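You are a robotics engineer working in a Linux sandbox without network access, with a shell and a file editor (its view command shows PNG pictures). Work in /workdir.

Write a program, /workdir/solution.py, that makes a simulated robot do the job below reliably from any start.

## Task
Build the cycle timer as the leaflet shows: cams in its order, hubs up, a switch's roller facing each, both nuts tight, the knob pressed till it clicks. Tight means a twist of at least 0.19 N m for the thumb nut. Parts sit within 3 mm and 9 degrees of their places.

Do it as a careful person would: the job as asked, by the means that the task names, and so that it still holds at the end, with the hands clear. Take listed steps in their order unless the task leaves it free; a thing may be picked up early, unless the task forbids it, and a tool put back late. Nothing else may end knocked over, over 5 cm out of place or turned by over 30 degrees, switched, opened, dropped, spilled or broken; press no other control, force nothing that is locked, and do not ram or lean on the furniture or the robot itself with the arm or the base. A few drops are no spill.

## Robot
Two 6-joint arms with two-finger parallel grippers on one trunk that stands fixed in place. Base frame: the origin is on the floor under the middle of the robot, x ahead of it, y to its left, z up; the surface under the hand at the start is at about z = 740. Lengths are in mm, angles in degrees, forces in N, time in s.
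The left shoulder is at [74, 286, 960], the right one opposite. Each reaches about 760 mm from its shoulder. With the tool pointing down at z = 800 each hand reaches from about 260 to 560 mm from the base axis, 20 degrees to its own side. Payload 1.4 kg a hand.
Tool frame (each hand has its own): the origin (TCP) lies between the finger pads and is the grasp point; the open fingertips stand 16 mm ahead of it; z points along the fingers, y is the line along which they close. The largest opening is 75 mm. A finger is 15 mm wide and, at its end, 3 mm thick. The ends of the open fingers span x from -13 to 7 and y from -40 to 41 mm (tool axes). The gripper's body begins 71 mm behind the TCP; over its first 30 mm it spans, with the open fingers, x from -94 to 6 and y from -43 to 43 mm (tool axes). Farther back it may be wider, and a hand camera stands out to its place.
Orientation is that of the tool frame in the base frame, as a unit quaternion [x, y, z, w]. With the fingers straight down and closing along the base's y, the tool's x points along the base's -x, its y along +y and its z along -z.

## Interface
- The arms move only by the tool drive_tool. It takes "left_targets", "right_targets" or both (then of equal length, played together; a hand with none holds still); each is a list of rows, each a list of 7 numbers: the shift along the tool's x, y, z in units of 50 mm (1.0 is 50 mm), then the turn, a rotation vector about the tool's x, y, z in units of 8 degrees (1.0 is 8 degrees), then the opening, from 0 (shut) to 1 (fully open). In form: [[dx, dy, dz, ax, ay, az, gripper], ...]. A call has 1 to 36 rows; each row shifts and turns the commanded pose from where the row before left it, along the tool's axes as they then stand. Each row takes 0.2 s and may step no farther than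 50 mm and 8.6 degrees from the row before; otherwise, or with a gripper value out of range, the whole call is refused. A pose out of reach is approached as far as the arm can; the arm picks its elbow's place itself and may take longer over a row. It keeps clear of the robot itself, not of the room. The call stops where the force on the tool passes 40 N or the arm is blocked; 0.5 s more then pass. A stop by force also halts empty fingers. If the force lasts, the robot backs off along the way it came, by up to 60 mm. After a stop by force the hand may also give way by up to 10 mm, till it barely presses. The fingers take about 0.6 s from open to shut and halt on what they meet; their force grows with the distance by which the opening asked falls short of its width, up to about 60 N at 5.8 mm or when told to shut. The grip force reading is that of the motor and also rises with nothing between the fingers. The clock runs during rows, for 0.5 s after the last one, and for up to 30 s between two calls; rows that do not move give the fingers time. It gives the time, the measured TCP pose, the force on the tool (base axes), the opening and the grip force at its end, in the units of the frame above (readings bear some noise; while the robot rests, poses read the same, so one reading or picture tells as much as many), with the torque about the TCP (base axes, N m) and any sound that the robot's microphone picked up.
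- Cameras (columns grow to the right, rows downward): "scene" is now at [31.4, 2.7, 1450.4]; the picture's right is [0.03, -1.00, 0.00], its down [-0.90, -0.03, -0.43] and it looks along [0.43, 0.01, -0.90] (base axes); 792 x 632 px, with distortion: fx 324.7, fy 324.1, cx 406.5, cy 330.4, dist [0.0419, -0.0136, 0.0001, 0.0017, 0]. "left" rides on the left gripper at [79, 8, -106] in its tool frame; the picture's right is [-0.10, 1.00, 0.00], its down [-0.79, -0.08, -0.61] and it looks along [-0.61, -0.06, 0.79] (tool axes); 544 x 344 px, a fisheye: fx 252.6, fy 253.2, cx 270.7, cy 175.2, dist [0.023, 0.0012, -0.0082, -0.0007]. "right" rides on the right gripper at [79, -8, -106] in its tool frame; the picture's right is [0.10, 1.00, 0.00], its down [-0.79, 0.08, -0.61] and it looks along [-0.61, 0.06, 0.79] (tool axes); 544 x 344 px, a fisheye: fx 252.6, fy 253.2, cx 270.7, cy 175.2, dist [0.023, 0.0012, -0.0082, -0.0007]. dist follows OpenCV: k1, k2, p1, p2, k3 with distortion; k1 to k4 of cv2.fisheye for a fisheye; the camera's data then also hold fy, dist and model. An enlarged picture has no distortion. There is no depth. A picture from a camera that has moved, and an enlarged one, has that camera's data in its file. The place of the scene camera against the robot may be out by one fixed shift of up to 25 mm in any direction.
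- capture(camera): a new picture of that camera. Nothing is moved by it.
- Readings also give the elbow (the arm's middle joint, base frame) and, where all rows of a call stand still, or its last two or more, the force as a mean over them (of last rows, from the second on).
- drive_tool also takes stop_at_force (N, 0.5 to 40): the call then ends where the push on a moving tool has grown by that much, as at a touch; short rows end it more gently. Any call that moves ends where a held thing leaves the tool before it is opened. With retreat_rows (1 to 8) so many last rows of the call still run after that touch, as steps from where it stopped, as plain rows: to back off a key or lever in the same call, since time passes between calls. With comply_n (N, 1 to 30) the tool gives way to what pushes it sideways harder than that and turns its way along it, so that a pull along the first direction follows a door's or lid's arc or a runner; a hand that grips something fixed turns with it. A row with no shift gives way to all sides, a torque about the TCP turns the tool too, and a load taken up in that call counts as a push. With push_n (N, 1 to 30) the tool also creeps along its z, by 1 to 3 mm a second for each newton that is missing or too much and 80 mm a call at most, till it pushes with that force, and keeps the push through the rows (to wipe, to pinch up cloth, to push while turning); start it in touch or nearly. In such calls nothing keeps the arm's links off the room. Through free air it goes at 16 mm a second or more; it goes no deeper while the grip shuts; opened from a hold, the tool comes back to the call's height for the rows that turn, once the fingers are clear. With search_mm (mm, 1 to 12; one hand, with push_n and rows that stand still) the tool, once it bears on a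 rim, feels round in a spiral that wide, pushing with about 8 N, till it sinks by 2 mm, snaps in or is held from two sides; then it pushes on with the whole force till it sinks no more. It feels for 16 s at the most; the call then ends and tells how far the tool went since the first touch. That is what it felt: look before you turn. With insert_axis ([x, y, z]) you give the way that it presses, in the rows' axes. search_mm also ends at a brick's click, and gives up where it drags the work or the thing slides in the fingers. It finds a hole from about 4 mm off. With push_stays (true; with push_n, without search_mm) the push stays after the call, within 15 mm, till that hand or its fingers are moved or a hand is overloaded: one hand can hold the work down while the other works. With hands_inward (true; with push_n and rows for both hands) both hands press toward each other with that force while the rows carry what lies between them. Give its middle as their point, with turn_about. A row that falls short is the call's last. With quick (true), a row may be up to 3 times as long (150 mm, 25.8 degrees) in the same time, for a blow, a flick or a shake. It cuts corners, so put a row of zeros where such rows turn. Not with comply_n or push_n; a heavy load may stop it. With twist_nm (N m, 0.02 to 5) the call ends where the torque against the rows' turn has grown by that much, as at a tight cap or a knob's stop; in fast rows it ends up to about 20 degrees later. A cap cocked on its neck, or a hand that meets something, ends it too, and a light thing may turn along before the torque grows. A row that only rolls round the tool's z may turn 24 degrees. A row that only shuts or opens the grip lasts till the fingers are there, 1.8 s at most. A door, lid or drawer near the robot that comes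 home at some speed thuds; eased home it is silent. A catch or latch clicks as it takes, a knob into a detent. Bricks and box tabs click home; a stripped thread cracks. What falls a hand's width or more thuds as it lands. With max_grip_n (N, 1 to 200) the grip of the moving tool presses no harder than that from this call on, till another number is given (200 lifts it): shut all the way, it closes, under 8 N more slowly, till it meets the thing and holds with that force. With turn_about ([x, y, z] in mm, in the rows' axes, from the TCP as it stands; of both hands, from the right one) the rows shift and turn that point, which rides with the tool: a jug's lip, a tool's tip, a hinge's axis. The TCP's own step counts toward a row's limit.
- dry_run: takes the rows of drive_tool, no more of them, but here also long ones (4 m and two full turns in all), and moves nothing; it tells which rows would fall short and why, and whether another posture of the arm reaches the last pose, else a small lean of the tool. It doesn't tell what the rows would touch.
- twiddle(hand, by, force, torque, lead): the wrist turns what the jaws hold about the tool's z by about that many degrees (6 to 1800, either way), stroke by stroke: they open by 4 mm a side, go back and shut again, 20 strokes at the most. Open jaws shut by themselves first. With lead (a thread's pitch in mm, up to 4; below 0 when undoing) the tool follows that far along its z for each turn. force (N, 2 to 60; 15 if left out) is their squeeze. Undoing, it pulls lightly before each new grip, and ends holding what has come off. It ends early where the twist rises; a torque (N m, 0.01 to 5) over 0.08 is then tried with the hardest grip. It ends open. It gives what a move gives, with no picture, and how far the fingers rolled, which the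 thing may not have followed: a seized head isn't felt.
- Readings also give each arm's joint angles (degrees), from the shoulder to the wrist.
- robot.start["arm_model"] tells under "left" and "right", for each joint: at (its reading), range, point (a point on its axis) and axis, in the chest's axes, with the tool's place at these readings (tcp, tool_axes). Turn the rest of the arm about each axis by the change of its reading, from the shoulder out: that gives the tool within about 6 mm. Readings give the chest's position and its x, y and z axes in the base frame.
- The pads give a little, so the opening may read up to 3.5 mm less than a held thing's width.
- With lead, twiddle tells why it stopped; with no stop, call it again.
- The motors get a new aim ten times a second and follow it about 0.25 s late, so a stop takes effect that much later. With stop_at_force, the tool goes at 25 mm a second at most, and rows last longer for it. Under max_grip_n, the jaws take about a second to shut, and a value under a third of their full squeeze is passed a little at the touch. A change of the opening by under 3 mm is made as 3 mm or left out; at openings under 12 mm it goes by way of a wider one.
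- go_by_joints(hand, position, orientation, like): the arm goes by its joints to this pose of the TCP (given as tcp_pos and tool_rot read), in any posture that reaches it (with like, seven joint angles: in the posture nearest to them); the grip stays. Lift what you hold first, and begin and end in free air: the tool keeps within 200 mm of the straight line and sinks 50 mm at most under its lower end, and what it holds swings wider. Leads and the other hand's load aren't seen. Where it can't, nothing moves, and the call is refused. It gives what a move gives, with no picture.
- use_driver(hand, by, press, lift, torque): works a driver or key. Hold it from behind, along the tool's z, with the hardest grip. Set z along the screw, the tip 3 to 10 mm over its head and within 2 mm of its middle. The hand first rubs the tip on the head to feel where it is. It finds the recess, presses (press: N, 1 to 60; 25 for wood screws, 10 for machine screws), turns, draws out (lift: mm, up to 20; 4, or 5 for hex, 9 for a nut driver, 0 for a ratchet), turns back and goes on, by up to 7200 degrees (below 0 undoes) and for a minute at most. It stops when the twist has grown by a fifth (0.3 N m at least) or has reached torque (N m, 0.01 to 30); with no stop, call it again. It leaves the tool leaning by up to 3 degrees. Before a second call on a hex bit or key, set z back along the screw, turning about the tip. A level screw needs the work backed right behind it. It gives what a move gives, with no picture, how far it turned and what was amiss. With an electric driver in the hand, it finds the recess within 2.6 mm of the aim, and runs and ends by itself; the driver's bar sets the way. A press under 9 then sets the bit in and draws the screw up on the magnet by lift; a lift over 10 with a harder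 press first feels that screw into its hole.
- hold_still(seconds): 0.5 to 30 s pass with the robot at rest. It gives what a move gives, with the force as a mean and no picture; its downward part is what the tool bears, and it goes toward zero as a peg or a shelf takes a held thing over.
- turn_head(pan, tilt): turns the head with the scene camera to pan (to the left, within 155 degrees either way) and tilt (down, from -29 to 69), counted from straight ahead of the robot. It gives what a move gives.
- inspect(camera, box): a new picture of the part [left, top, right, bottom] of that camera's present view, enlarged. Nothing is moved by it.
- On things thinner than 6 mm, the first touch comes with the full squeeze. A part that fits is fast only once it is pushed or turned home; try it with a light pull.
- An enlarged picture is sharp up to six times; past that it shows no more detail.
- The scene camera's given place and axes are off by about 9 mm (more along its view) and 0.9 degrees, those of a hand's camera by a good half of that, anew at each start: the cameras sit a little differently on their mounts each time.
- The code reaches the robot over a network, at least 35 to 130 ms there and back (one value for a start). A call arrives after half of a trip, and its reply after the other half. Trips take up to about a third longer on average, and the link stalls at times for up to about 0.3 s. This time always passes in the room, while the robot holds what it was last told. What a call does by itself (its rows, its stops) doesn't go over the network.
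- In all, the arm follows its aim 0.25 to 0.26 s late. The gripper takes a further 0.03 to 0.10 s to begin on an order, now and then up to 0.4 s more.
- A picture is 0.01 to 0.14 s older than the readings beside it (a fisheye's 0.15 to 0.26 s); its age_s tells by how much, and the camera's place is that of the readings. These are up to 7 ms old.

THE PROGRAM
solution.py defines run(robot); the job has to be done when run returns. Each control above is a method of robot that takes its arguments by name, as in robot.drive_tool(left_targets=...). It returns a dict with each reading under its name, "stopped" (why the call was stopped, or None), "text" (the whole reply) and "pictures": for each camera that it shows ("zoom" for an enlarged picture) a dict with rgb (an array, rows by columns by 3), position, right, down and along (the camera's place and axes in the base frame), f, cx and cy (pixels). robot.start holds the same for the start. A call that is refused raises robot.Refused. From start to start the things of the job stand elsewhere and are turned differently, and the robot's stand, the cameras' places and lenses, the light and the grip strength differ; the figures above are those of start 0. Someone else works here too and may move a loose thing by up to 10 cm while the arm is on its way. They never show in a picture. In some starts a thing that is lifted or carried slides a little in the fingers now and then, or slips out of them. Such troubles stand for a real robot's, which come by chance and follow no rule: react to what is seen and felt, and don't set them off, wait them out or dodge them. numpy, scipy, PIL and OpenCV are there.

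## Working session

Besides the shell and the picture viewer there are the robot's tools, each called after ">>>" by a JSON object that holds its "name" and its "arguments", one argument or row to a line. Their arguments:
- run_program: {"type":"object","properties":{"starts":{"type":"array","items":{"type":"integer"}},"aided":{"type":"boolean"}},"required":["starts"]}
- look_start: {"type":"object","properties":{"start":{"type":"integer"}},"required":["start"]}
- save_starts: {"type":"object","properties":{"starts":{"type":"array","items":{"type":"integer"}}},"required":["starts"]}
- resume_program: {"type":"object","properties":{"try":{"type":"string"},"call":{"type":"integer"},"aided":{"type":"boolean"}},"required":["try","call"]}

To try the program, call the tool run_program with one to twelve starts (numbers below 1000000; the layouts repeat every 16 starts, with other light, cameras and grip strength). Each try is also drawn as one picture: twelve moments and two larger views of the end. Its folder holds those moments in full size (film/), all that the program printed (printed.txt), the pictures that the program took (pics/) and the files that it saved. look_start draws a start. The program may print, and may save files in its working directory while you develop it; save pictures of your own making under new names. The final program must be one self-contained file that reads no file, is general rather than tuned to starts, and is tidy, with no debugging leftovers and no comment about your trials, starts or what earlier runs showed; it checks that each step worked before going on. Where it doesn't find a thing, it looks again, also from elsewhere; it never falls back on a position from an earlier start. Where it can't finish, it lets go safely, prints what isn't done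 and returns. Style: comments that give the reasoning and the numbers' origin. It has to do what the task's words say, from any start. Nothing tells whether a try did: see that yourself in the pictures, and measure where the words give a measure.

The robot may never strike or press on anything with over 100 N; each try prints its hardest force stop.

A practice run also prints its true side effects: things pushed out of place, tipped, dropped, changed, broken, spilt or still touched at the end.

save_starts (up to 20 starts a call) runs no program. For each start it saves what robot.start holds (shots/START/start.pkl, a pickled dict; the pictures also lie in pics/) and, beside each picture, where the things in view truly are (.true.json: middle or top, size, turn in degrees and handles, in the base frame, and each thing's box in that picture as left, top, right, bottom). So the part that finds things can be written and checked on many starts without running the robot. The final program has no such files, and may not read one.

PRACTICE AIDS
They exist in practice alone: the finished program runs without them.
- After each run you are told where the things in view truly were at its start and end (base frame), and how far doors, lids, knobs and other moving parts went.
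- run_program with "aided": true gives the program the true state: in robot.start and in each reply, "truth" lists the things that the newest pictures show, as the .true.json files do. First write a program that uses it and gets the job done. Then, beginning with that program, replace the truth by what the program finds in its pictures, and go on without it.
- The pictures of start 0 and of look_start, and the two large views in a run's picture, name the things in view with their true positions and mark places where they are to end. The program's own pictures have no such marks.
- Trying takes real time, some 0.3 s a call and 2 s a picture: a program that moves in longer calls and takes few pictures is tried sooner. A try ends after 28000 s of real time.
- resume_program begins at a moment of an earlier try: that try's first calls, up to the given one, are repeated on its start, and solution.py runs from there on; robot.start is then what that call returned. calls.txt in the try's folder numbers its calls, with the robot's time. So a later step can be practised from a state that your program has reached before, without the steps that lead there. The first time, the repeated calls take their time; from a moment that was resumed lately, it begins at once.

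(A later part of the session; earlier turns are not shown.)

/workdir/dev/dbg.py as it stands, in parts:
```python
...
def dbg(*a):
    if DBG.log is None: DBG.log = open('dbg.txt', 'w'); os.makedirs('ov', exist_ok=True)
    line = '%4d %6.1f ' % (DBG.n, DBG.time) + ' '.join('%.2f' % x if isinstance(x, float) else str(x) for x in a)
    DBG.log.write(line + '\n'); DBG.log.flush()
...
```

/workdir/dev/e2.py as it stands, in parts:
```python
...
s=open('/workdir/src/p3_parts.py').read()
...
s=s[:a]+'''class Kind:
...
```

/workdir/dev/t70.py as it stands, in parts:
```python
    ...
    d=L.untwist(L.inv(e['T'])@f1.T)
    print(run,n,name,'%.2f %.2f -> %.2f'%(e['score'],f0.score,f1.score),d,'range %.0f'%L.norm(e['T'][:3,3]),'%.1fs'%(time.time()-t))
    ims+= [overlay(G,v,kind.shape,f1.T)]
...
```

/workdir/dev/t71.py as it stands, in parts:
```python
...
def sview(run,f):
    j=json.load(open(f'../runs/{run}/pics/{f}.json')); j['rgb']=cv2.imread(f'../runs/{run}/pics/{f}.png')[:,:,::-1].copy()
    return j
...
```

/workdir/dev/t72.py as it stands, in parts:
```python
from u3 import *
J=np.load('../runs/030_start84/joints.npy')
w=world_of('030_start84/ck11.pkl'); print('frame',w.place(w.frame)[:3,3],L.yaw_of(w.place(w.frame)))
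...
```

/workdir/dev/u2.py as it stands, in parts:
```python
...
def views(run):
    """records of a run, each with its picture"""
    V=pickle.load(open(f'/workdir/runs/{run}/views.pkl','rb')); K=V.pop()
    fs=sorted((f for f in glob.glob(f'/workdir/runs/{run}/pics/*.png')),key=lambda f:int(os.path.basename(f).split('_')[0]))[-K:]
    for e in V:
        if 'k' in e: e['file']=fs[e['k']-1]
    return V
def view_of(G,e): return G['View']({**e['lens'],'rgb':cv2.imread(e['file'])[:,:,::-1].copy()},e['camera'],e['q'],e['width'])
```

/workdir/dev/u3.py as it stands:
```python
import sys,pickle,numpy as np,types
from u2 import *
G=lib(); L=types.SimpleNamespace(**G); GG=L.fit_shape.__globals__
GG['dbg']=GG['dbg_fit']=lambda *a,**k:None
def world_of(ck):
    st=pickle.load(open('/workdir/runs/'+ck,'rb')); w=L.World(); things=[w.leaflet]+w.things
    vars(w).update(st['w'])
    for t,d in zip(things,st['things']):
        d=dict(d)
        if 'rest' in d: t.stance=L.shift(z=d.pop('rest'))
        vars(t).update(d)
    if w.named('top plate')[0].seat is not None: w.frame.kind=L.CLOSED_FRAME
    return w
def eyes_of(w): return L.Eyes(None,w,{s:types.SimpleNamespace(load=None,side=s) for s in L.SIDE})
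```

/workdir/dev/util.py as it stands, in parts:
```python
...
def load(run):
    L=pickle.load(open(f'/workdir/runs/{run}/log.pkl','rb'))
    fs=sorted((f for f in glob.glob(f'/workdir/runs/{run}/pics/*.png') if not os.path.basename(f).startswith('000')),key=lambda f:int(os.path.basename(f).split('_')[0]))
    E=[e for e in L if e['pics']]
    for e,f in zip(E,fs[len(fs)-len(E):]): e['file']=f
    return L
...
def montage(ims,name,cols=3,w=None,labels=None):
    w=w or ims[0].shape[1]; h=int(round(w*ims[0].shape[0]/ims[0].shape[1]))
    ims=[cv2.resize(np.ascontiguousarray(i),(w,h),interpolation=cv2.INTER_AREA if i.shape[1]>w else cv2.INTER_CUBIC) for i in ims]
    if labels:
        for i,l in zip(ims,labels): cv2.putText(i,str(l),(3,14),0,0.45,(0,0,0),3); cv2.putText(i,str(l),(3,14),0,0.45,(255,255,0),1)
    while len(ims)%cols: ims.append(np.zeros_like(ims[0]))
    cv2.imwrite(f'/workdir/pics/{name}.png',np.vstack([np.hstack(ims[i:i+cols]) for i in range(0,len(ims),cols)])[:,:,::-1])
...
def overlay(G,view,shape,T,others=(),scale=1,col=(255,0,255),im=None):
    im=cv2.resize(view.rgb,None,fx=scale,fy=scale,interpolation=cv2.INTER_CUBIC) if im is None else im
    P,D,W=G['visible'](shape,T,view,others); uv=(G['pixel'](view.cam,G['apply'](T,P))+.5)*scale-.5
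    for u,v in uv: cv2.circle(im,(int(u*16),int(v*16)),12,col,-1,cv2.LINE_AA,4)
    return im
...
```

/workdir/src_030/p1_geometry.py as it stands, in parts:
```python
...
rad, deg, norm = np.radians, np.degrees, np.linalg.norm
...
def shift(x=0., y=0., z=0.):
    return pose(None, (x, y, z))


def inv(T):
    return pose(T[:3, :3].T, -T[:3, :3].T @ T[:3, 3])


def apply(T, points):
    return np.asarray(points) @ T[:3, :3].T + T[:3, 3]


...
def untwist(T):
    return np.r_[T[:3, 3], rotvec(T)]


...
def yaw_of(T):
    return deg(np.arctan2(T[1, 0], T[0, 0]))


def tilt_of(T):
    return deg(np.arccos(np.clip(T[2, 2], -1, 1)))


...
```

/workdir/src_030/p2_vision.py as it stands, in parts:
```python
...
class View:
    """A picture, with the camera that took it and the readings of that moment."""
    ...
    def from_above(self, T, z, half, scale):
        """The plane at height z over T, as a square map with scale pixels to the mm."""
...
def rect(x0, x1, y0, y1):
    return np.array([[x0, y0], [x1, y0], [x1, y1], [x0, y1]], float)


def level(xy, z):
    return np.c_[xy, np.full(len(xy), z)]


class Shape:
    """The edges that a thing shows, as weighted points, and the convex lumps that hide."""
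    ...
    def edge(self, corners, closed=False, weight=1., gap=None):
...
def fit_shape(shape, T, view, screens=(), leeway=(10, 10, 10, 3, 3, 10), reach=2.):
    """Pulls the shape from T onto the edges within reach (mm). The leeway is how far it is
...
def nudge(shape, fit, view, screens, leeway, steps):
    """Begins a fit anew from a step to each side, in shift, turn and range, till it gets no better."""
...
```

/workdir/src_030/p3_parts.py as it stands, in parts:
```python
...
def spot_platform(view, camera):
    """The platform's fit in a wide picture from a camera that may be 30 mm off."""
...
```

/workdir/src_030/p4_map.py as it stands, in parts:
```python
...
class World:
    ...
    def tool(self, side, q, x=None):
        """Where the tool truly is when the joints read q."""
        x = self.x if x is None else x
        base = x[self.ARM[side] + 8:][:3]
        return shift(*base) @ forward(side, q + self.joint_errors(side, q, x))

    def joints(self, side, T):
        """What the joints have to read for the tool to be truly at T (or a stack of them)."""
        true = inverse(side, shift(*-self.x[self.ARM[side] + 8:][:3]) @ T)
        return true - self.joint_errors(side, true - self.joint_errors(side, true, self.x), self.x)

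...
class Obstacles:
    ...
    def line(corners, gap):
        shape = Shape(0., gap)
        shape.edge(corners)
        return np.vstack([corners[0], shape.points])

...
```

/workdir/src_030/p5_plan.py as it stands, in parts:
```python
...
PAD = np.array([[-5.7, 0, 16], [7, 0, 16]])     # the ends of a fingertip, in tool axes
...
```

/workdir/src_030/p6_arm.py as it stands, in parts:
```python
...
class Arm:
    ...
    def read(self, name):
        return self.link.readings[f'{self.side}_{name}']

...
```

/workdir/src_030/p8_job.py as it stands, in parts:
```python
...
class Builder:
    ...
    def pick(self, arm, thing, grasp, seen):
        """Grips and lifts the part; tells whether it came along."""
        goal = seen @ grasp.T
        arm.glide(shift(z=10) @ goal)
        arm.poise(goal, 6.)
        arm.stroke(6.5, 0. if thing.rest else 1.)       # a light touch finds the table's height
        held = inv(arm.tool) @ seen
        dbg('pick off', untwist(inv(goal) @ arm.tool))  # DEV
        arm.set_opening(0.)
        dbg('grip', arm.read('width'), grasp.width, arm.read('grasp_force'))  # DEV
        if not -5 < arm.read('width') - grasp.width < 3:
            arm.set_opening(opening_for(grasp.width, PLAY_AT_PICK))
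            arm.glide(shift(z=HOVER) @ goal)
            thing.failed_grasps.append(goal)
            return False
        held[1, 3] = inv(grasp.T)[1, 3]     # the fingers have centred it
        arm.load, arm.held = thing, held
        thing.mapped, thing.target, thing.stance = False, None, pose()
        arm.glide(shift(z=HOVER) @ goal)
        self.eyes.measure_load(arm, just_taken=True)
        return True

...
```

```bash
cd /workdir/dev; python3 - <<'E'
from u3 import *
fs=['0413_measure_white_cam','0422_measure_white_cam','0431_measure_white_cam','0495_measure_top_plate','0504_measure_top_plate','0512_measure_top_plate','0522_measure_top_plate','0530_measure_top_plate']
montage([cv2.imread('../runs/030_start84/ov/%s.jpg'%f)[:,:,::-1] for f in fs],'a',4,400,fs)
E
cd ..; for r in runs/0[23][490]_start*; do echo -n "$r "; grep "learn platform" $r/dbg.txt | cut -c33-120 | tr '\n' ' '; tail -1 $r/dbg.txt | sed 's/[][]/ /g' | awk '{print "base",$12,$13,$14,"table",$NF}'; done
```

```text
runs/020_start0 base -0.91 1.13 -0.52 table 738.5
runs/020_start12 base -2.45 3.09 0.49 table 737.27
runs/020_start4 base -0.88 2.86 0.65 table 740.74
runs/020_start9 base -4.94 3.86 -0.37 table 740.01
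runs/024_start48 base 0.79 1.53 -2.5 table 736.8
runs/024_start50  score 0.70 surprise 1.3 [24.07  0.2  -8.08 -0.01 -0.16 -0.24] base 2.14 -0.19 -1.13 table 739.17
runs/024_start51  score 0.79 surprise 1.2 [-7.12 20.14 -2.66  0.59 -0.02 -0.44] base 0.16 0.19 -0.28 table 738.34
runs/024_start53  score 0.77 surprise 1.5 [-25.42  -5.69  14.67   0.21   0.26  -0.32] base -4.82 0.85 -0.47 table 738.14
runs/024_start54  score 0.86 surprise 1.0 [11.47 -2.96  4.33 -0.71  0.07  0.07] base 0.94 1.71 0.34 table 736.87
runs/024_start55  score 0.88 surprise 1.5 [-26.12   6.66   0.44  -0.17   0.24   0.01] base 2.39 4.87 -0.57 table 735.5
runs/024_start56  score 0.78 surprise 1.5 [-17.87   3.19 -10.52   0.02  -0.46  -0.5 ] base -0.11 1.14 0.17 table 736.62
runs/024_start57  score 0.65 surprise 0.8 [  4.56 -10.75   0.72   0.46  -0.13   0.01] base -5.8 3.5 0.79 table 736.88
runs/024_start58  score 0.59 surprise 1.2 [  6.5  -20.42   3.8   -0.14  -0.02   0.42] base 3.66 -2.23 0.24 table 738.32
runs/024_start61  score 0.65 surprise 2.4 [-22.4   24.39  20.53   0.43  -0.43   1.25] base 2.11 2.18 -0.99 table 739.64
runs/024_start62  score 0.77 surprise 1.7 [18.12  0.15 15.68 -0.16 -0.09  0.92] base -0.34 0.27 -1.94 table 739.15
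runs/024_start63  score 0.72 surprise 1.9 [ -1.62 -29.11   6.5    0.27  -0.03  -0.65] base 7.35 0.85 -0.61 table 738.31
runs/029_start64  score 0.73 surprise 1.3 [17.51 -2.47  1.73  0.74  0.01  0.  ] base 2.8 1.36 -2.61 table 734.37
runs/029_start65  score 0.65 surprise 1.0 [ -0.46 -14.99  10.25  -0.61   0.     0.43] base 1.8 -0.23 -1.04 table 737.71
runs/029_start66  score 0.73 surprise 1.8 [15.18 13.41 14.    0.02 -0.14  1.12] base 4.7 -1.82 -1.03 table 738.87
runs/029_start67  score 0.85 surprise 1.1 [-17.09  -7.61  11.14  -0.47   0.03  -0.31] base -0.31 0.18 -0.49 table 739.81
runs/029_start68  score 0.83 surprise 0.5 [ 7.23 -0.01  4.87 -0.    0.13 -0.  ] base -0.44 1.57 -0.75 table 738.17
runs/029_start69  score 0.67 surprise 1.9 [-15.6   27.75  14.86   0.58   0.01  -0.15] base -6.15 1.23 0.28 table 734.09
runs/029_start71  score 0.80 surprise 0.8 [-10.04  -0.72  -9.72  -0.04   0.04   0.09] base 2.76 3.05 -0.09 table 736.23
runs/029_start75  score 0.87 surprise 1.3 [-14.76   7.03  10.43  -0.44  -0.13   0.62] base 5.31 3.12 -1.05 table 740.82
runs/029_start76  score 0.66 surprise 1.5 [26.4  -0.28 -3.76 -0.06  0.02 -0.29] base 0.85 2.43 -2.89 table 740.53
runs/029_start77  score 0.66 surprise 1.0 [ 4.41  1.58 10.11 -0.52 -0.25  0.61] base 2.61 2.44 -2.16 table 740.39
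runs/029_start78  score 0.82 surprise 1.2 [-11.85  15.12  -3.33   0.01  -0.25   0.53] base 0.08 1.2 -2.26 table 738.79
runs/029_start79  score 0.78 surprise 1.5 [13.23 14.81 15.56  0.06 -0.25  0.46] base 5.14 1.24 -0.19 table 737.4
runs/030_start82  score 0.85 surprise 1.3 [ 10.91  15.48 -16.48   0.06   0.14  -0.75] base 1.44 0.42 -1.02 table 737.84
runs/030_start83  score 0.82 surprise 1.3 [-6.46 21.26  1.09  0.26  0.23 -0.53] base -0.06 -0.08 -1.09 table 740.03
runs/030_start84  score 0.57 surprise 1.5 [ 15.5  -16.04  18.18   0.01   0.17  -0.17] base -16.14 1.91 0.15 table 730.56
runs/030_start86  score 0.73 surprise 1.0 [-10.93  -8.39  -4.46   0.41   0.26  -0.04] base 1.56 1.43 -0.01 table 736.45
runs/030_start88  score 0.75 surprise 1.7 [24.53  9.98 -2.83  0.34 -0.1  -0.84] base -0.43 2.59 0.3 table 737.3
runs/030_start89  score 0.73 surprise 0.9 [ 4.64 12.13 -6.14 -0.14 -0.18  0.37] base -5.34 3.64 1.13 table 736.26
runs/030_start90  score 0.82 surprise 0.9 [-12.54   6.62   7.24   0.43  -0.18  -0.19] base 2.33 1.47 -0.13 table 738.47
runs/030_start91  score 0.86 surprise 1.5 [  7.25  21.6  -15.58  -0.17   0.1   -0.16] base 6.78 2.01 -1.32 table 741.02
runs/030_start92  score 0.72 surprise 1.4 [-0.24  3.54 26.34  0.27 -0.28  0.07] base 0.23 3.69 -2.89 table 740.7
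runs/030_start93  score 0.79 surprise 1.6 [-25.86   9.76  -3.02   0.42   0.22  -0.04] base 2.69 2.86 -1.75 table 738.84
runs/030_start94  score 0.72 surprise 0.9 [-13.5   -2.79   2.52   0.51   0.33  -0.05] base 0. 0. 0. table 736.06
runs/030_start95  score 0.88 surprise 1.3 [ 7.82 -1.47 14.92  0.17 -0.08 -0.86] base 6.71 0.29 -0.33 table 738.1
```

View /workdir/pics/a.png

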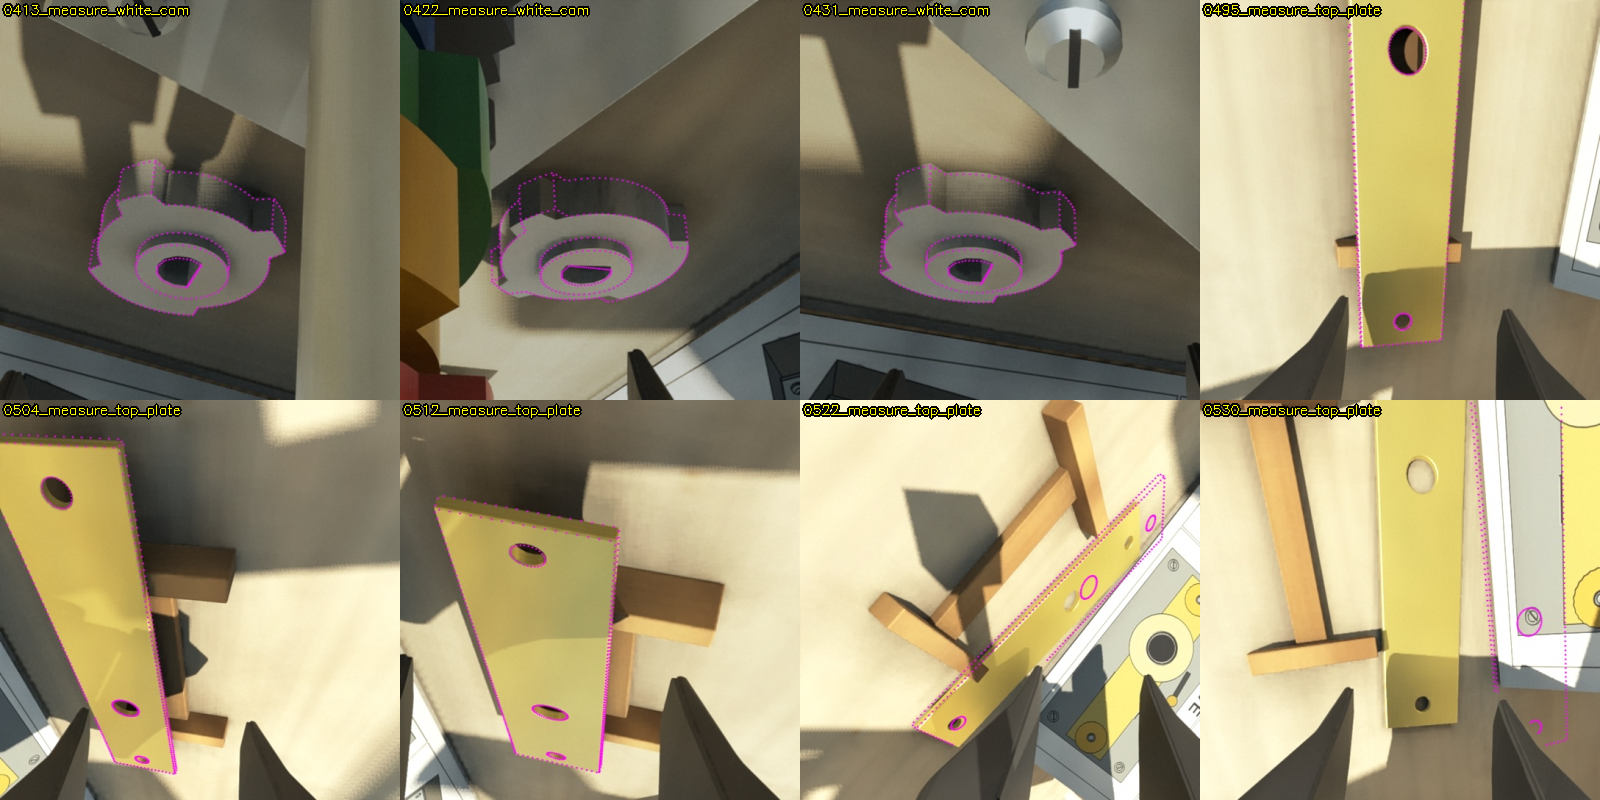

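```bash
cd /workdir/dev; cat > t73.py <<'E'
from u3 import *
J=np.load('../runs/030_start84/joints.npy')
w=world_of('030_start84/ck12.pkl'); V=views('030_start84')
for n0 in (495,512,660):
    e=[e for e in V if e['n']==n0][-1]
    P=w.tool('right',e['q'])@w.mounts['right']@e['T']; print('plate',P[:3,3],L.yaw_of(P),L.tilt_of(P),'table',w.table)
    for r in J:
        if n0-1<=r[0]<=n0+3:
            q=r[2:8]
            for qq,nm in((q,'is '),(q+r[8:14],'aim')):
                T=L.inv(P)@w.tool('right',qq); print(int(r[0]),nm,[L.apply(T,L.PAD.mean(0)+(0,s*26,0)).round(1) for s in(1,-1)])
# statistics of pick offsets
import re
rows=[]
for f in glob.glob('../runs/0[23][490]_start*/dbg.txt'):
    plan=None
    ls=open(f).read().split('\n')
    for i,l in enumerate(ls):
        if ' plan ' in l: plan=l
        if 'pick off' in l:
            o=np.array(l[l.index('[')+1:-1].split(),float); g=[x for x in ls[i:i+4] if ' grip ' in x]
            if g:
                a,b=map(float,g[0].split()[3:5]); rows.append((np.linalg.norm(o[1:3]),o[:3],-5<a-b<3,a,b,f[8:19],l[:4],plan[17:70]))
rows.sort(key=lambda r:-r[0]); print(len(rows),sum(not r[2] for r in rows))
for r in rows[:22]+[r for r in rows[22:] if not r[2]]: print(*r[1:])
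E
python3 t73.py
```

```text
plate [608.63 -45.97 747.2 ] -89.51010257498878 0.3831312012830219 table 734.4519554455582
494 is  [array([59.5, 28.5, 30.3]), array([ 56.6, -21.9,  17.5])]
494 aim [array([57.8, 26. , 25.6]), array([ 54.9, -24.4,  13.2])]
496 is  [array([54.3, 29.4, 13.9]), array([ 52.2, -21. ,   1.3])]
496 aim [array([51.3, 27. ,  6.5]), array([ 49.7, -23.5,  -6. ])]
497 is  [array([53.9, 33.3, 15.3]), array([ 51.4, -16.8,   1.6])]
497 aim [array([54.8, 29.5,  8.2]), array([ 52.6, -20.8,  -4.8])]
498 is  [array([54.1, 33.3, 14.6]), array([ 51.6, -16.8,   0.9])]
498 aim [array([55.7, 25.9, -2.2]), array([ 53.5, -24.6, -14.3])]
plate [639.27 -45.92 750.46] -87.05629126505737 0.5650565983306889 table 734.4519554455582
511 is  [array([ 49.9, -31.6,  19.6]), array([57.6, 18.8, 29.7])]
511 aim [array([ 51.8, -34. ,  14. ]), array([59.2, 16.6, 23.7])]
513 is  [array([ 50.3, -23.3,   2.9]), array([58. , 27.2, 12.5])]
513 aim [array([ 50.9, -26.5,  -3.6]), array([58.8, 24.2,  5.1])]
514 is  [array([ 48.9, -18.8,   2.3]), array([56.8, 31.5, 12.9])]
514 aim [array([ 48.9, -21.6,  -1.8]), array([56.6, 28.9,  8.3])]
515 is  [array([ 49.1, -18.8,   1.9]), array([56.8, 31.5, 12.4])]
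515 aim [array([ 49.5, -24.8, -10.3]), array([57.2, 25.8, -1. ])]
plate [659.42 -45.98 746.58] -98.26286195554665 0.494455295111094 table 734.4519554455582
659 is  [array([50.4, 18.4, 28. ]), array([ 46.9, -32.1,  16.4])]
659 aim [array([54.3, 19.3, 19.4]), array([ 50.4, -31.4,   8.3])]
661 is  [array([54.4, 27.3, 16.5]), array([ 50.3, -23.1,   4.4])]
661 aim [array([59.2, 28.1,  3.7]), array([ 54.5, -22.4,  -8. ])]
662 is  [array([53.5, 30.8, 10.4]), array([ 49.1, -19.4,  -2.4])]
662 aim [array([55.3, 27.6,  5.3]), array([ 51. , -22.8,  -6.9])]
663 is  [array([53.7, 30. ,  9.2]), array([ 49.2, -20.2,  -3.3])]
663 aim [array([ 57.3,  22.1, -12.1]), array([ 53.1, -28.6, -23.1])]
810 7
[ -9.98 -11.89 -14.68] False 0.0 41.62 030_start84  425 white cam left cost 35.6 195 (38, -5) [626.11 124.23]
[  3.71  10.04 -11.21] False 0.0 34.0 030_start84  498 top plate right cost 40.4 0 (-10, -14) [607.03 -50.93
[-5.83 -5.96 -6.13] False 0.0 34.0 030_start84  515 top plate right cost 53.7 180 (38, 14) [627.41 -47.89
[ 4.68  5.07 -5.58] False 0.0 34.0 030_start84  663 top plate right cost 72.8 0 (-20, -14) [655.87 -44.42
[ 0.81 -4.18 -5.63] True 23.5 24.54 029_start64  488 thumb nut left cost 3.4 90 (0, 0) [529.3  138.42] Non
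[ 1.27 -4.26 -4.71] True 32.8 34.0 030_start90  471 top plate right cost 19.8 180 (0, 14) [568.33 -52.33]
[ 2.1  -1.98 -5.14] True 23.3 24.54 024_start63  692 thumb nut left cost 9.5 90 (-10, 0) [556.32  52.28] N
[-0.61 -3.73 -3.91] True 32.6 34.0 029_start67  423 top plate left cost 26.4 180 (0, 14) [591.42  35.92] 
[-2.71 -1.98 -4.76] True 33.1 34.0 030_start82  539 top plate right cost 18.8 180 (20, 0) [ 562.19 -100.5
[ 0.61  4.23 -2.72] True 43.0 44.24 024_start62  224 green cam left cost 2.0 0 (0, 0) [365.16 231.92] None
[-0.25  1.88 -4.47] True 33.2 34.0 030_start92  571 top plate right cost 13.8 0 (0, 0) [ 523.51 -166.87] 
[ 2.41  3.69 -3.02] True 25.2 25.33 030_start82  923 knob left cost 17.6 240 (-10, -5) [634.4  257.91] Non
[ 2.11 -3.3  -3.35] True 35.3 36.0 029_start77   44 spacer left cost 22.4 0 (-20, 0) [ 206.41 -118.27] [2
[ 0.81 -2.57 -3.78] True 32.8 34.0 030_start83  458 top plate left cost 27.0 180 (0, 14) [591.56  37.65] 
[-1.39  3.12 -3.34] True 32.8 34.0 024_start58  428 top plate right cost 20.2 0 (0, -14) [568.94 -59.99] 
[-3.07 -1.68 -4.15] True 36.0 37.24 024_start62  313 yellow cam left cost 2.0 0 (0, 0) [296.94 -45.74] Non
[-1.22  0.01 -4.39] True 33.1 34.0 030_start84  732 top plate left cost 15.4 0 (-20, 0) [325.89 103.62] N
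[-0.3   2.66 -3.43] True 43.4 44.24 024_start53  173 green cam left cost 14.3 345 (0, -5) [608.13 298.73] 
[ 0.8   2.09 -3.76] True 32.8 34.0 029_start65  439 top plate right cost 22.4 0 (0, -14) [592.81 -58.26] 
[-1.5  -3.91 -1.79] True 36.0 37.24 029_start76  309 yellow cam left cost 2.8 180 (0, 0) [323.65 271.63] N
[ 1.61 -2.72 -3.28] True 17.0 18.0 024_start61   61 spacer left cost 10.4 90 (-20, 0) [235.53 -93.5 ] Non
[ 0.05 -2.94 -2.98] True 33.1 34.0 020_start0/   31 top plate right cost 25.1 180 (-10, 14) [ 638.9  -158
[-0.09 -1.87 -1.65] False 0.0 44.07 030_start82  489 white cam left cost 20.2 210 (0, 5) [588.92 283.09] [
[-0.5  -1.49 -1.86] False 36.2 44.09 030_start84  416 white cam left cost 33.6 300 (30, 9) [622.26 124.15] 
[ 0.35  0.37 -1.  ] False 31.2 44.24 024_start53  312 red cam left cost 23.8 285 (-10, -9) [620.84 105.34] 
```

```bash
cd /workdir/dev; cat > t74.py <<'E'
from u3 import *
ims=[];lab=[]
for run,pick in (('030_start84',495),('030_start83',None),('030_start90',None),('030_start82',None),('030_start88',None),('029_start68',None)):
    V=views(run)
    e=[e for e in V if e['name']=='measure top plate' and e['score']>.6 and (pick is None or e['n']==pick)][0]
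    v=view_of(G,e)
    v.rgb=cv2.imread('../runs/%s/ov/%04d_measure_top_plate.jpg'%(run,e['n']))[:,:,::-1].copy()
    im,ok=v.from_above(e['T'],0.,85,4); im=im[170:-170].copy()
    for x in (-40,-32,32,40): cv2.line(im,(int((x+85)*4),0),(int((x+85)*4),400),(0,0,255),1)
    ims.append(im);lab.append(run+' %d'%e['n'])
montage(ims,'a',2,None,lab)
E
python3 t74.py; awk '$1>=484 && $1<=500' ../runs/030_start82/dbg.txt | cut -c1-170
```

```text
 484  735.2 route (0, 1, 5, 3) 0.00
 486  741.4 fit measure white cam score 0.76 n 340 misfit 0.16 spread [2.51 2.42 0.91 0.25 0.25 1.75]
 486  741.4 learn white cam left score 0.76 surprise 1.3 [-1.47 -1.14  0.07 -0.23  0.81  0.54]
 488  745.6 settle [-0.06 -0.31  0.24 -0.33  0.03 -0.14] droop [ 0.02  0.5  -0.09  0.12 -0.07  0.04] at [  4.  66.  54.  55.  -1. -92.]
 489  747.1 stroke 1.40 [ 0.05  0.76 -0.2   0.09  0.01 -0.02] aim 1.14 [-2.3, 0.8, 3.8]
 489  747.1 pick off [-0.09 -1.87 -1.65  0.42 -0.04 -0.15]
 490  749.5 grip 0.00 44.07 9.30
 492  752.3 plan white cam left cost 20.7 90 (20, 0) [588.66 284.18] [400. 120.]
 493  754.4 route (0, 0, 7, 6) 0.00
 495  758.4 fit measure white cam score 0.07 n 331 misfit 0.86 spread [1.48 1.37 0.97 0.25 0.26 0.72]
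 495  758.4 fit measure white cam score 0.16 n 274 misfit 0.97 spread [1.48 1.37 0.97 0.25 0.26 0.72]
 496  759.7 route (0, 0, 7, 7) 0.00
 498  761.5 fit spot white cam score 0.78 n 343 0.77 [636.56 368.97 737.17] -116.11 lie 0
 498  761.5 learn white cam left score 0.78 surprise 0.2 [-0.    0.    0.92  0.    0.12 -0.  ]
 498  761.5 plan white cam left cost 17.7 0 (-20, 0) [637.16 369.  ] None
 499  763.5 route (0, 0, 4, 4) 0.00
```

View /workdir/pics/a.png

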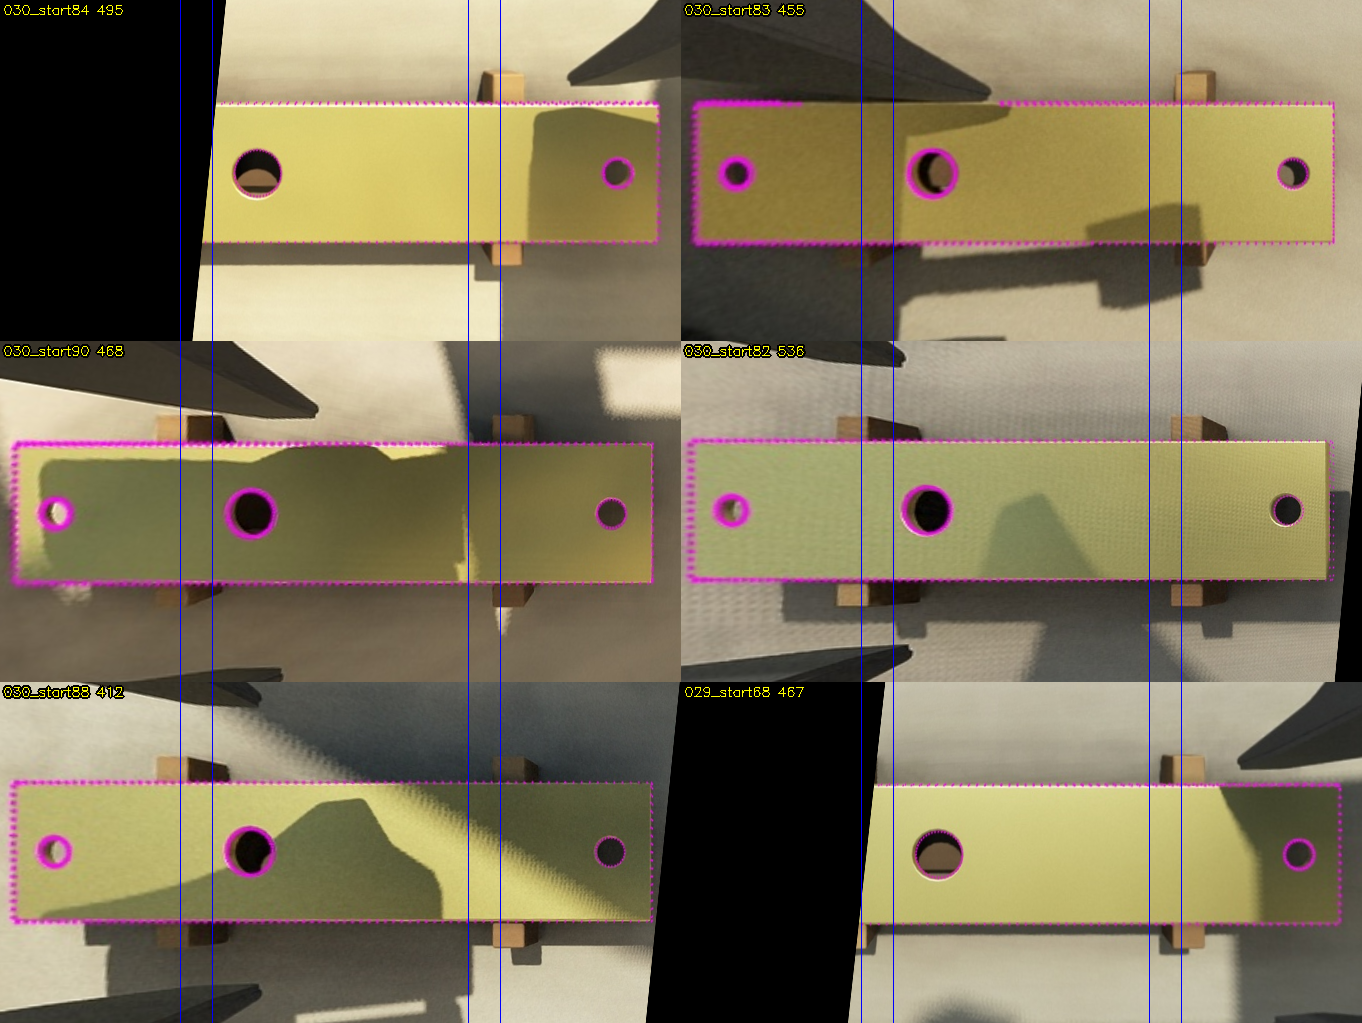

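```bash
cd /workdir/dev; grep -h " route " ../runs/0[23][490]_start*/dbg.txt | awk '{print $NF}' | sort | uniq -c; grep " route " ../runs/0[23][490]_start*/dbg.txt | grep -v "0.00$" | cut -c9-; cat > t75.py <<'E'
from u3 import *
import json
def sview(run,f):
    j=json.load(open(f'../runs/{run}/pics/{f}.json')); j['rgb']=cv2.imread(f'../runs/{run}/pics/{f}.png')[:,:,::-1].copy()
    return L.View(j,'scene')
ims=[]
shape=L.Shape(0.,8.); shape.edge(L.level(L.rect(-1,1,-1,1)*L.PLATFORM_HALF,0),True)
for run in ('030_start84','024_start58'):
    f=sorted(glob.glob(f'../runs/{run}/pics/00[1-9]_scene.png'))[0]; v=sview(run,os.path.basename(f)[:-4])
    fit=L.spot_platform(v,v.given_pose); E=L.inv(v.given_pose)@L.PLATFORM
    f2=L.nudge(shape,fit,v,(),(15,15,15,1,1,1),(6,6,6,1,1,1))
    for x in (fit,f2): print(run,'%.2f'%x.score,L.untwist(L.inv(E)@x.T),np.sqrt(np.diag(np.linalg.inv(x.info)))); ims.append(overlay(G,v,shape,x.T)[330:])
montage(ims,'a',2)
E
python3 t75.py
```

```text
   3427 0.00
      7 14.00
     44 6.00
020_start4/dbg.txt: 104  162.2 route (0, 4, 6, 6) 6.00
024_start48/dbg.txt: 372  564.9 route (0, 0, 5, 2) 6.00
024_start48/dbg.txt: 833 1400.5 route (0, 0, 14, 8) 14.00
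024_start50/dbg.txt: 909 1503.0 route (0, 0, 7, 3) 6.00
024_start50/dbg.txt: 920 1521.2 route (0, 0, 5, 5) 6.00
024_start53/dbg.txt: 325  464.2 route (0, 2, 13, 4) 6.00
024_start61/dbg.txt:  92  151.4 route (0, 0, 7, 6) 6.00
024_start61/dbg.txt:  95  156.0 route (0, 1, 9, 9) 6.00
024_start61/dbg.txt: 107  172.2 route (0, 0, 11, 8) 6.00
024_start62/dbg.txt: 303  478.4 route (0, 0, 13, 8) 14.00
029_start64/dbg.txt: 278  434.0 route (0, 0, 10, 1) 6.00
029_start64/dbg.txt: 337  521.0 route (0, 0, 5, 2) 6.00
029_start66/dbg.txt: 179  258.8 route (0, 1, 6, 4) 6.00
029_start66/dbg.txt:1082 1752.2 route (0, 0, 7, 3) 6.00
029_start68/dbg.txt: 160  250.0 route (0, 0, 9, 8) 6.00
029_start68/dbg.txt: 217  335.4 route (0, 0, 7, 6) 6.00
029_start68/dbg.txt: 326  511.4 route (0, 0, 7, 6) 6.00
029_start68/dbg.txt: 382  590.8 route (0, 0, 5, 1) 6.00
029_start68/dbg.txt: 407  641.9 route (0, 0, 7, 6) 6.00
029_start68/dbg.txt: 425  663.9 route (0, 0, 5, 2) 14.00
029_start68/dbg.txt: 434  679.8 route (0, 1, 14, 5) 6.00
029_start69/dbg.txt: 411  553.7 route (0, 1, 5, 3) 6.00
029_start75/dbg.txt: 150  226.5 route (0, 0, 14, 8) 6.00
029_start75/dbg.txt: 943 1456.9 route (0, 0, 12, 6) 6.00
029_start75/dbg.txt: 952 1470.1 route (0, 6, 11, 7) 14.00
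029_start76/dbg.txt: 191  311.3 route (0, 0, 11, 10) 6.00
029_start76/dbg.txt: 280  456.2 route (0, 0, 11, 10) 6.00
029_start76/dbg.txt: 361  577.7 route (0, 0, 11, 10) 6.00
029_start76/dbg.txt: 450  714.3 route (0, 0, 11, 10) 6.00
029_start77/dbg.txt:  77  117.5 route (0, 1, 9, 7) 6.00
029_start78/dbg.txt: 319  498.5 route (0, 0, 6, 3) 14.00
029_start78/dbg.txt: 328  511.4 route (0, 0, 13, 8) 14.00
030_start82/dbg.txt: 197  297.2 route (0, 1, 6, 4) 6.00
030_start82/dbg.txt: 918 1512.2 route (0, 0, 7, 3) 6.00
030_start82/dbg.txt: 927 1528.3 route (0, 1, 6, 5) 6.00
030_start84/dbg.txt: 147  235.6 route (0, 0, 9, 8) 6.00
030_start84/dbg.txt: 207  321.1 route (0, 0, 7, 6) 6.00
030_start84/dbg.txt: 305  468.5 route (0, 0, 7, 6) 6.00
030_start84/dbg.txt: 393  604.1 route (0, 0, 7, 6) 6.00
030_start84/dbg.txt: 420  645.0 route (0, 0, 5, 5) 6.00
030_start84/dbg.txt: 429  662.4 route (0, 0, 5, 5) 6.00
030_start90/dbg.txt: 405  601.2 route (0, 4, 5, 5) 6.00
030_start91/dbg.txt:  88  138.2 route (0, 7, 14, 9) 6.00
030_start91/dbg.txt: 774 1278.0 route (0, 0, 14, 8) 14.00
030_start92/dbg.txt: 226  372.0 route (0, 0, 11, 10) 6.00
030_start92/dbg.txt: 315  524.1 route (0, 0, 11, 10) 6.00
030_start92/dbg.txt: 387  638.8 route (0, 2, 6, 6) 6.00
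030_start92/dbg.txt: 417  676.4 route (0, 0, 4, 2) 6.00
030_start92/dbg.txt: 426  689.7 route (0, 5, 6, 6) 6.00
030_start93/dbg.txt:  96  152.3 route (0, 0, 10, 7) 6.00
030_start93/dbg.txt:  99  159.7 route (0, 3, 8, 8) 6.00
030_start84 0.57 [ 15.44 -16.03  18.23   0.01   0.17  -0.17] [ 3.83 12.97 12.59  3.52  2.12  0.88]
030_start84 0.57 [ 15.44 -16.03  18.23   0.01   0.17  -0.17] [ 3.83 12.97 12.59  3.52  2.12  0.88]
024_start58 0.59 [  6.53 -20.42   3.85  -0.14  -0.02   0.42] [3.3  8.54 8.08 1.21 6.73 0.27]
024_start58 0.62 [  5.46 -22.76   8.49  -1.04  -0.05   0.23] [2.62 6.57 5.92 1.15 5.02 0.26]
```

View /workdir/pics/a.png

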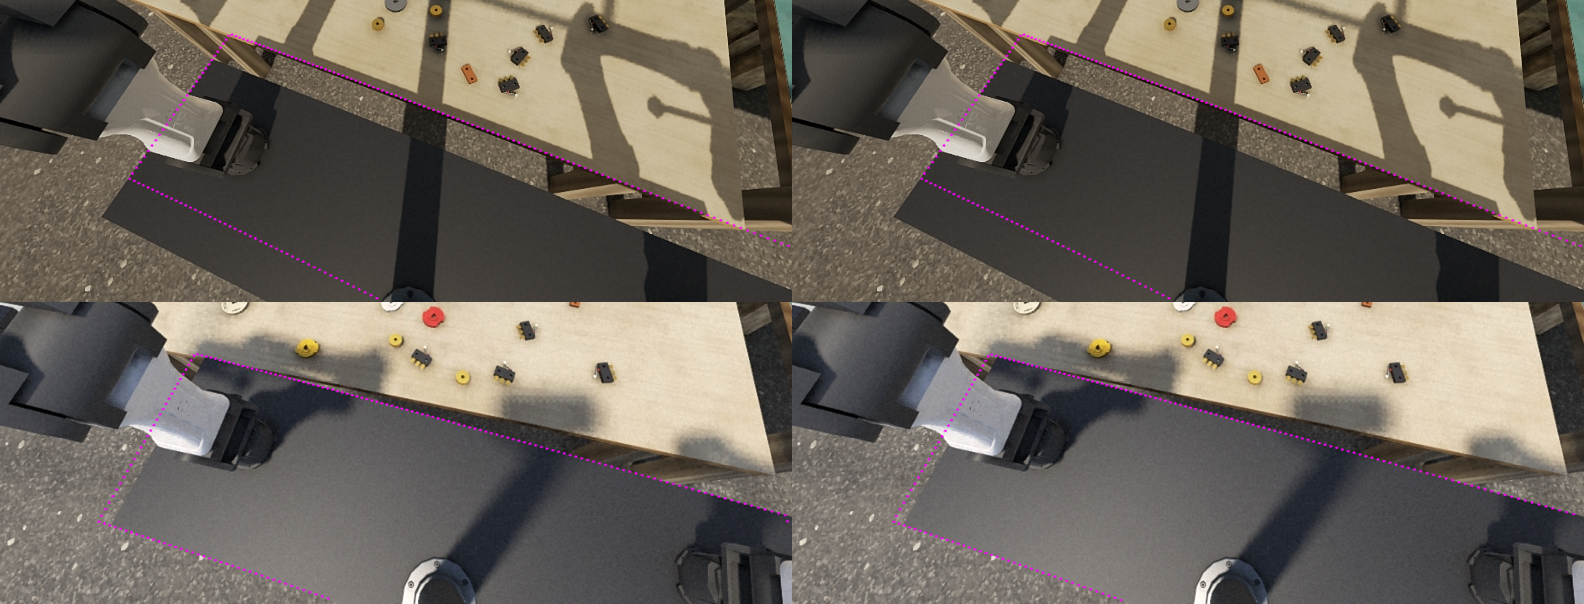

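```bash
cd /workdir/dev; python3 -c "
import pickle;d=pickle.load(open('layouts.pkl','rb'));print(type(d));x=d[0];print(str(x)[:300])"; cat > t75.py <<'E'
from u3 import *
import json
from itertools import product
def sview(run,f):
    j=json.load(open(f'../runs/{run}/pics/{f}.json')); j['rgb']=cv2.imread(f'../runs/{run}/pics/{f}.png')[:,:,::-1].copy()
    return L.View(j,'scene')
shape=L.Shape(0.,8.); shape.edge(L.level(L.rect(-1,1,-1,1)*L.PLATFORM_HALF,0),True)
ims=[];lab=[]
for d in sorted(glob.glob('../runs/0[23][490]_start*')):
    run=d[8:]; fs=sorted(glob.glob(f'{d}/pics/00[1-9]_scene.png'))
    if not fs or run[:3]=='020': continue
    v=sview(run,os.path.basename(fs[0])[:-4]); E=L.inv(v.given_pose)@L.PLATFORM
    fit=L.spot_platform(v,v.given_pose); t=time.time()
    f2=max((L.fit_shape(shape,E@L.shift(*o),v,(),(15,15,15,1,1,1),14.) for o in product((0,-18,18,-36,36),(0,-18,18,-36,36),(0,-18,18))),key=lambda f:f.score)
    if f2.score>fit.score+.01 or f2.score<.67:
        print(run,'%.2f %.2f'%(fit.score,f2.score),L.untwist(L.inv(E)@fit.T)[:3],L.untwist(L.inv(E)@f2.T)[:3],'%.1fs'%(time.time()-t),np.array(v.lens['along']))
        ims.append(overlay(G,v,shape,f2.T)[330:]);lab.append(run)
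montage(ims[:12],'a',3,560,lab)
E
python3 t75.py
```

```text
<class 'dict'>
[{'name': 'timer frame', 'centre': [448.0, 14.0, 799.0], 'size': [164.0, 84.0, 118.0], 'yaw': 131.0, 'tilt': 0, 'foot_top_z': [740.0, 858.0]}, {'name': 'ratchet wheel', 'centre': [318.0, 16.0, 744.0], 'size': [50.0, 50.0, 8.0], 'yaw': -158.0, 'tilt': 0, 'foot_top_z': [740.0, 748.0]}, {'name': 'switc
024_start48 0.18 0.77 [-16.01  16.47  18.78] [39.71 26.82 -2.57] 0.5s [ 0.43 -0.04 -0.9 ]
024_start57 0.65 0.65 [  4.56 -10.75   0.72] [  4.56 -10.75   0.72] 0.5s [ 0.42  0.18 -0.89]
024_start58 0.59 0.66 [  6.53 -20.42   3.85] [  6.79 -38.87   3.31] 0.5s [ 0.46  0.13 -0.88]
024_start61 0.65 0.65 [-22.51  24.35  20.6 ] [-22.51  24.35  20.6 ] 0.5s [ 0.43  0.09 -0.9 ]
029_start65 0.65 0.72 [ -0.43 -14.98  10.28] [ -0.45 -29.24  11.56] 0.5s [ 0.46  0.12 -0.88]
029_start76 0.66 0.66 [26.4  -0.3  -3.73] [26.4  -0.3  -3.73] 0.5s [ 0.53  0.1  -0.84]
029_start77 0.66 0.66 [ 4.41  1.59 10.12] [ 4.41  1.59 10.12] 0.5s [ 0.42  0.09 -0.9 ]
030_start84 0.57 0.89 [ 15.44 -16.03  18.23] [-35.03 -14.82  18.68] 0.5s [ 0.47  0.17 -0.86]
```

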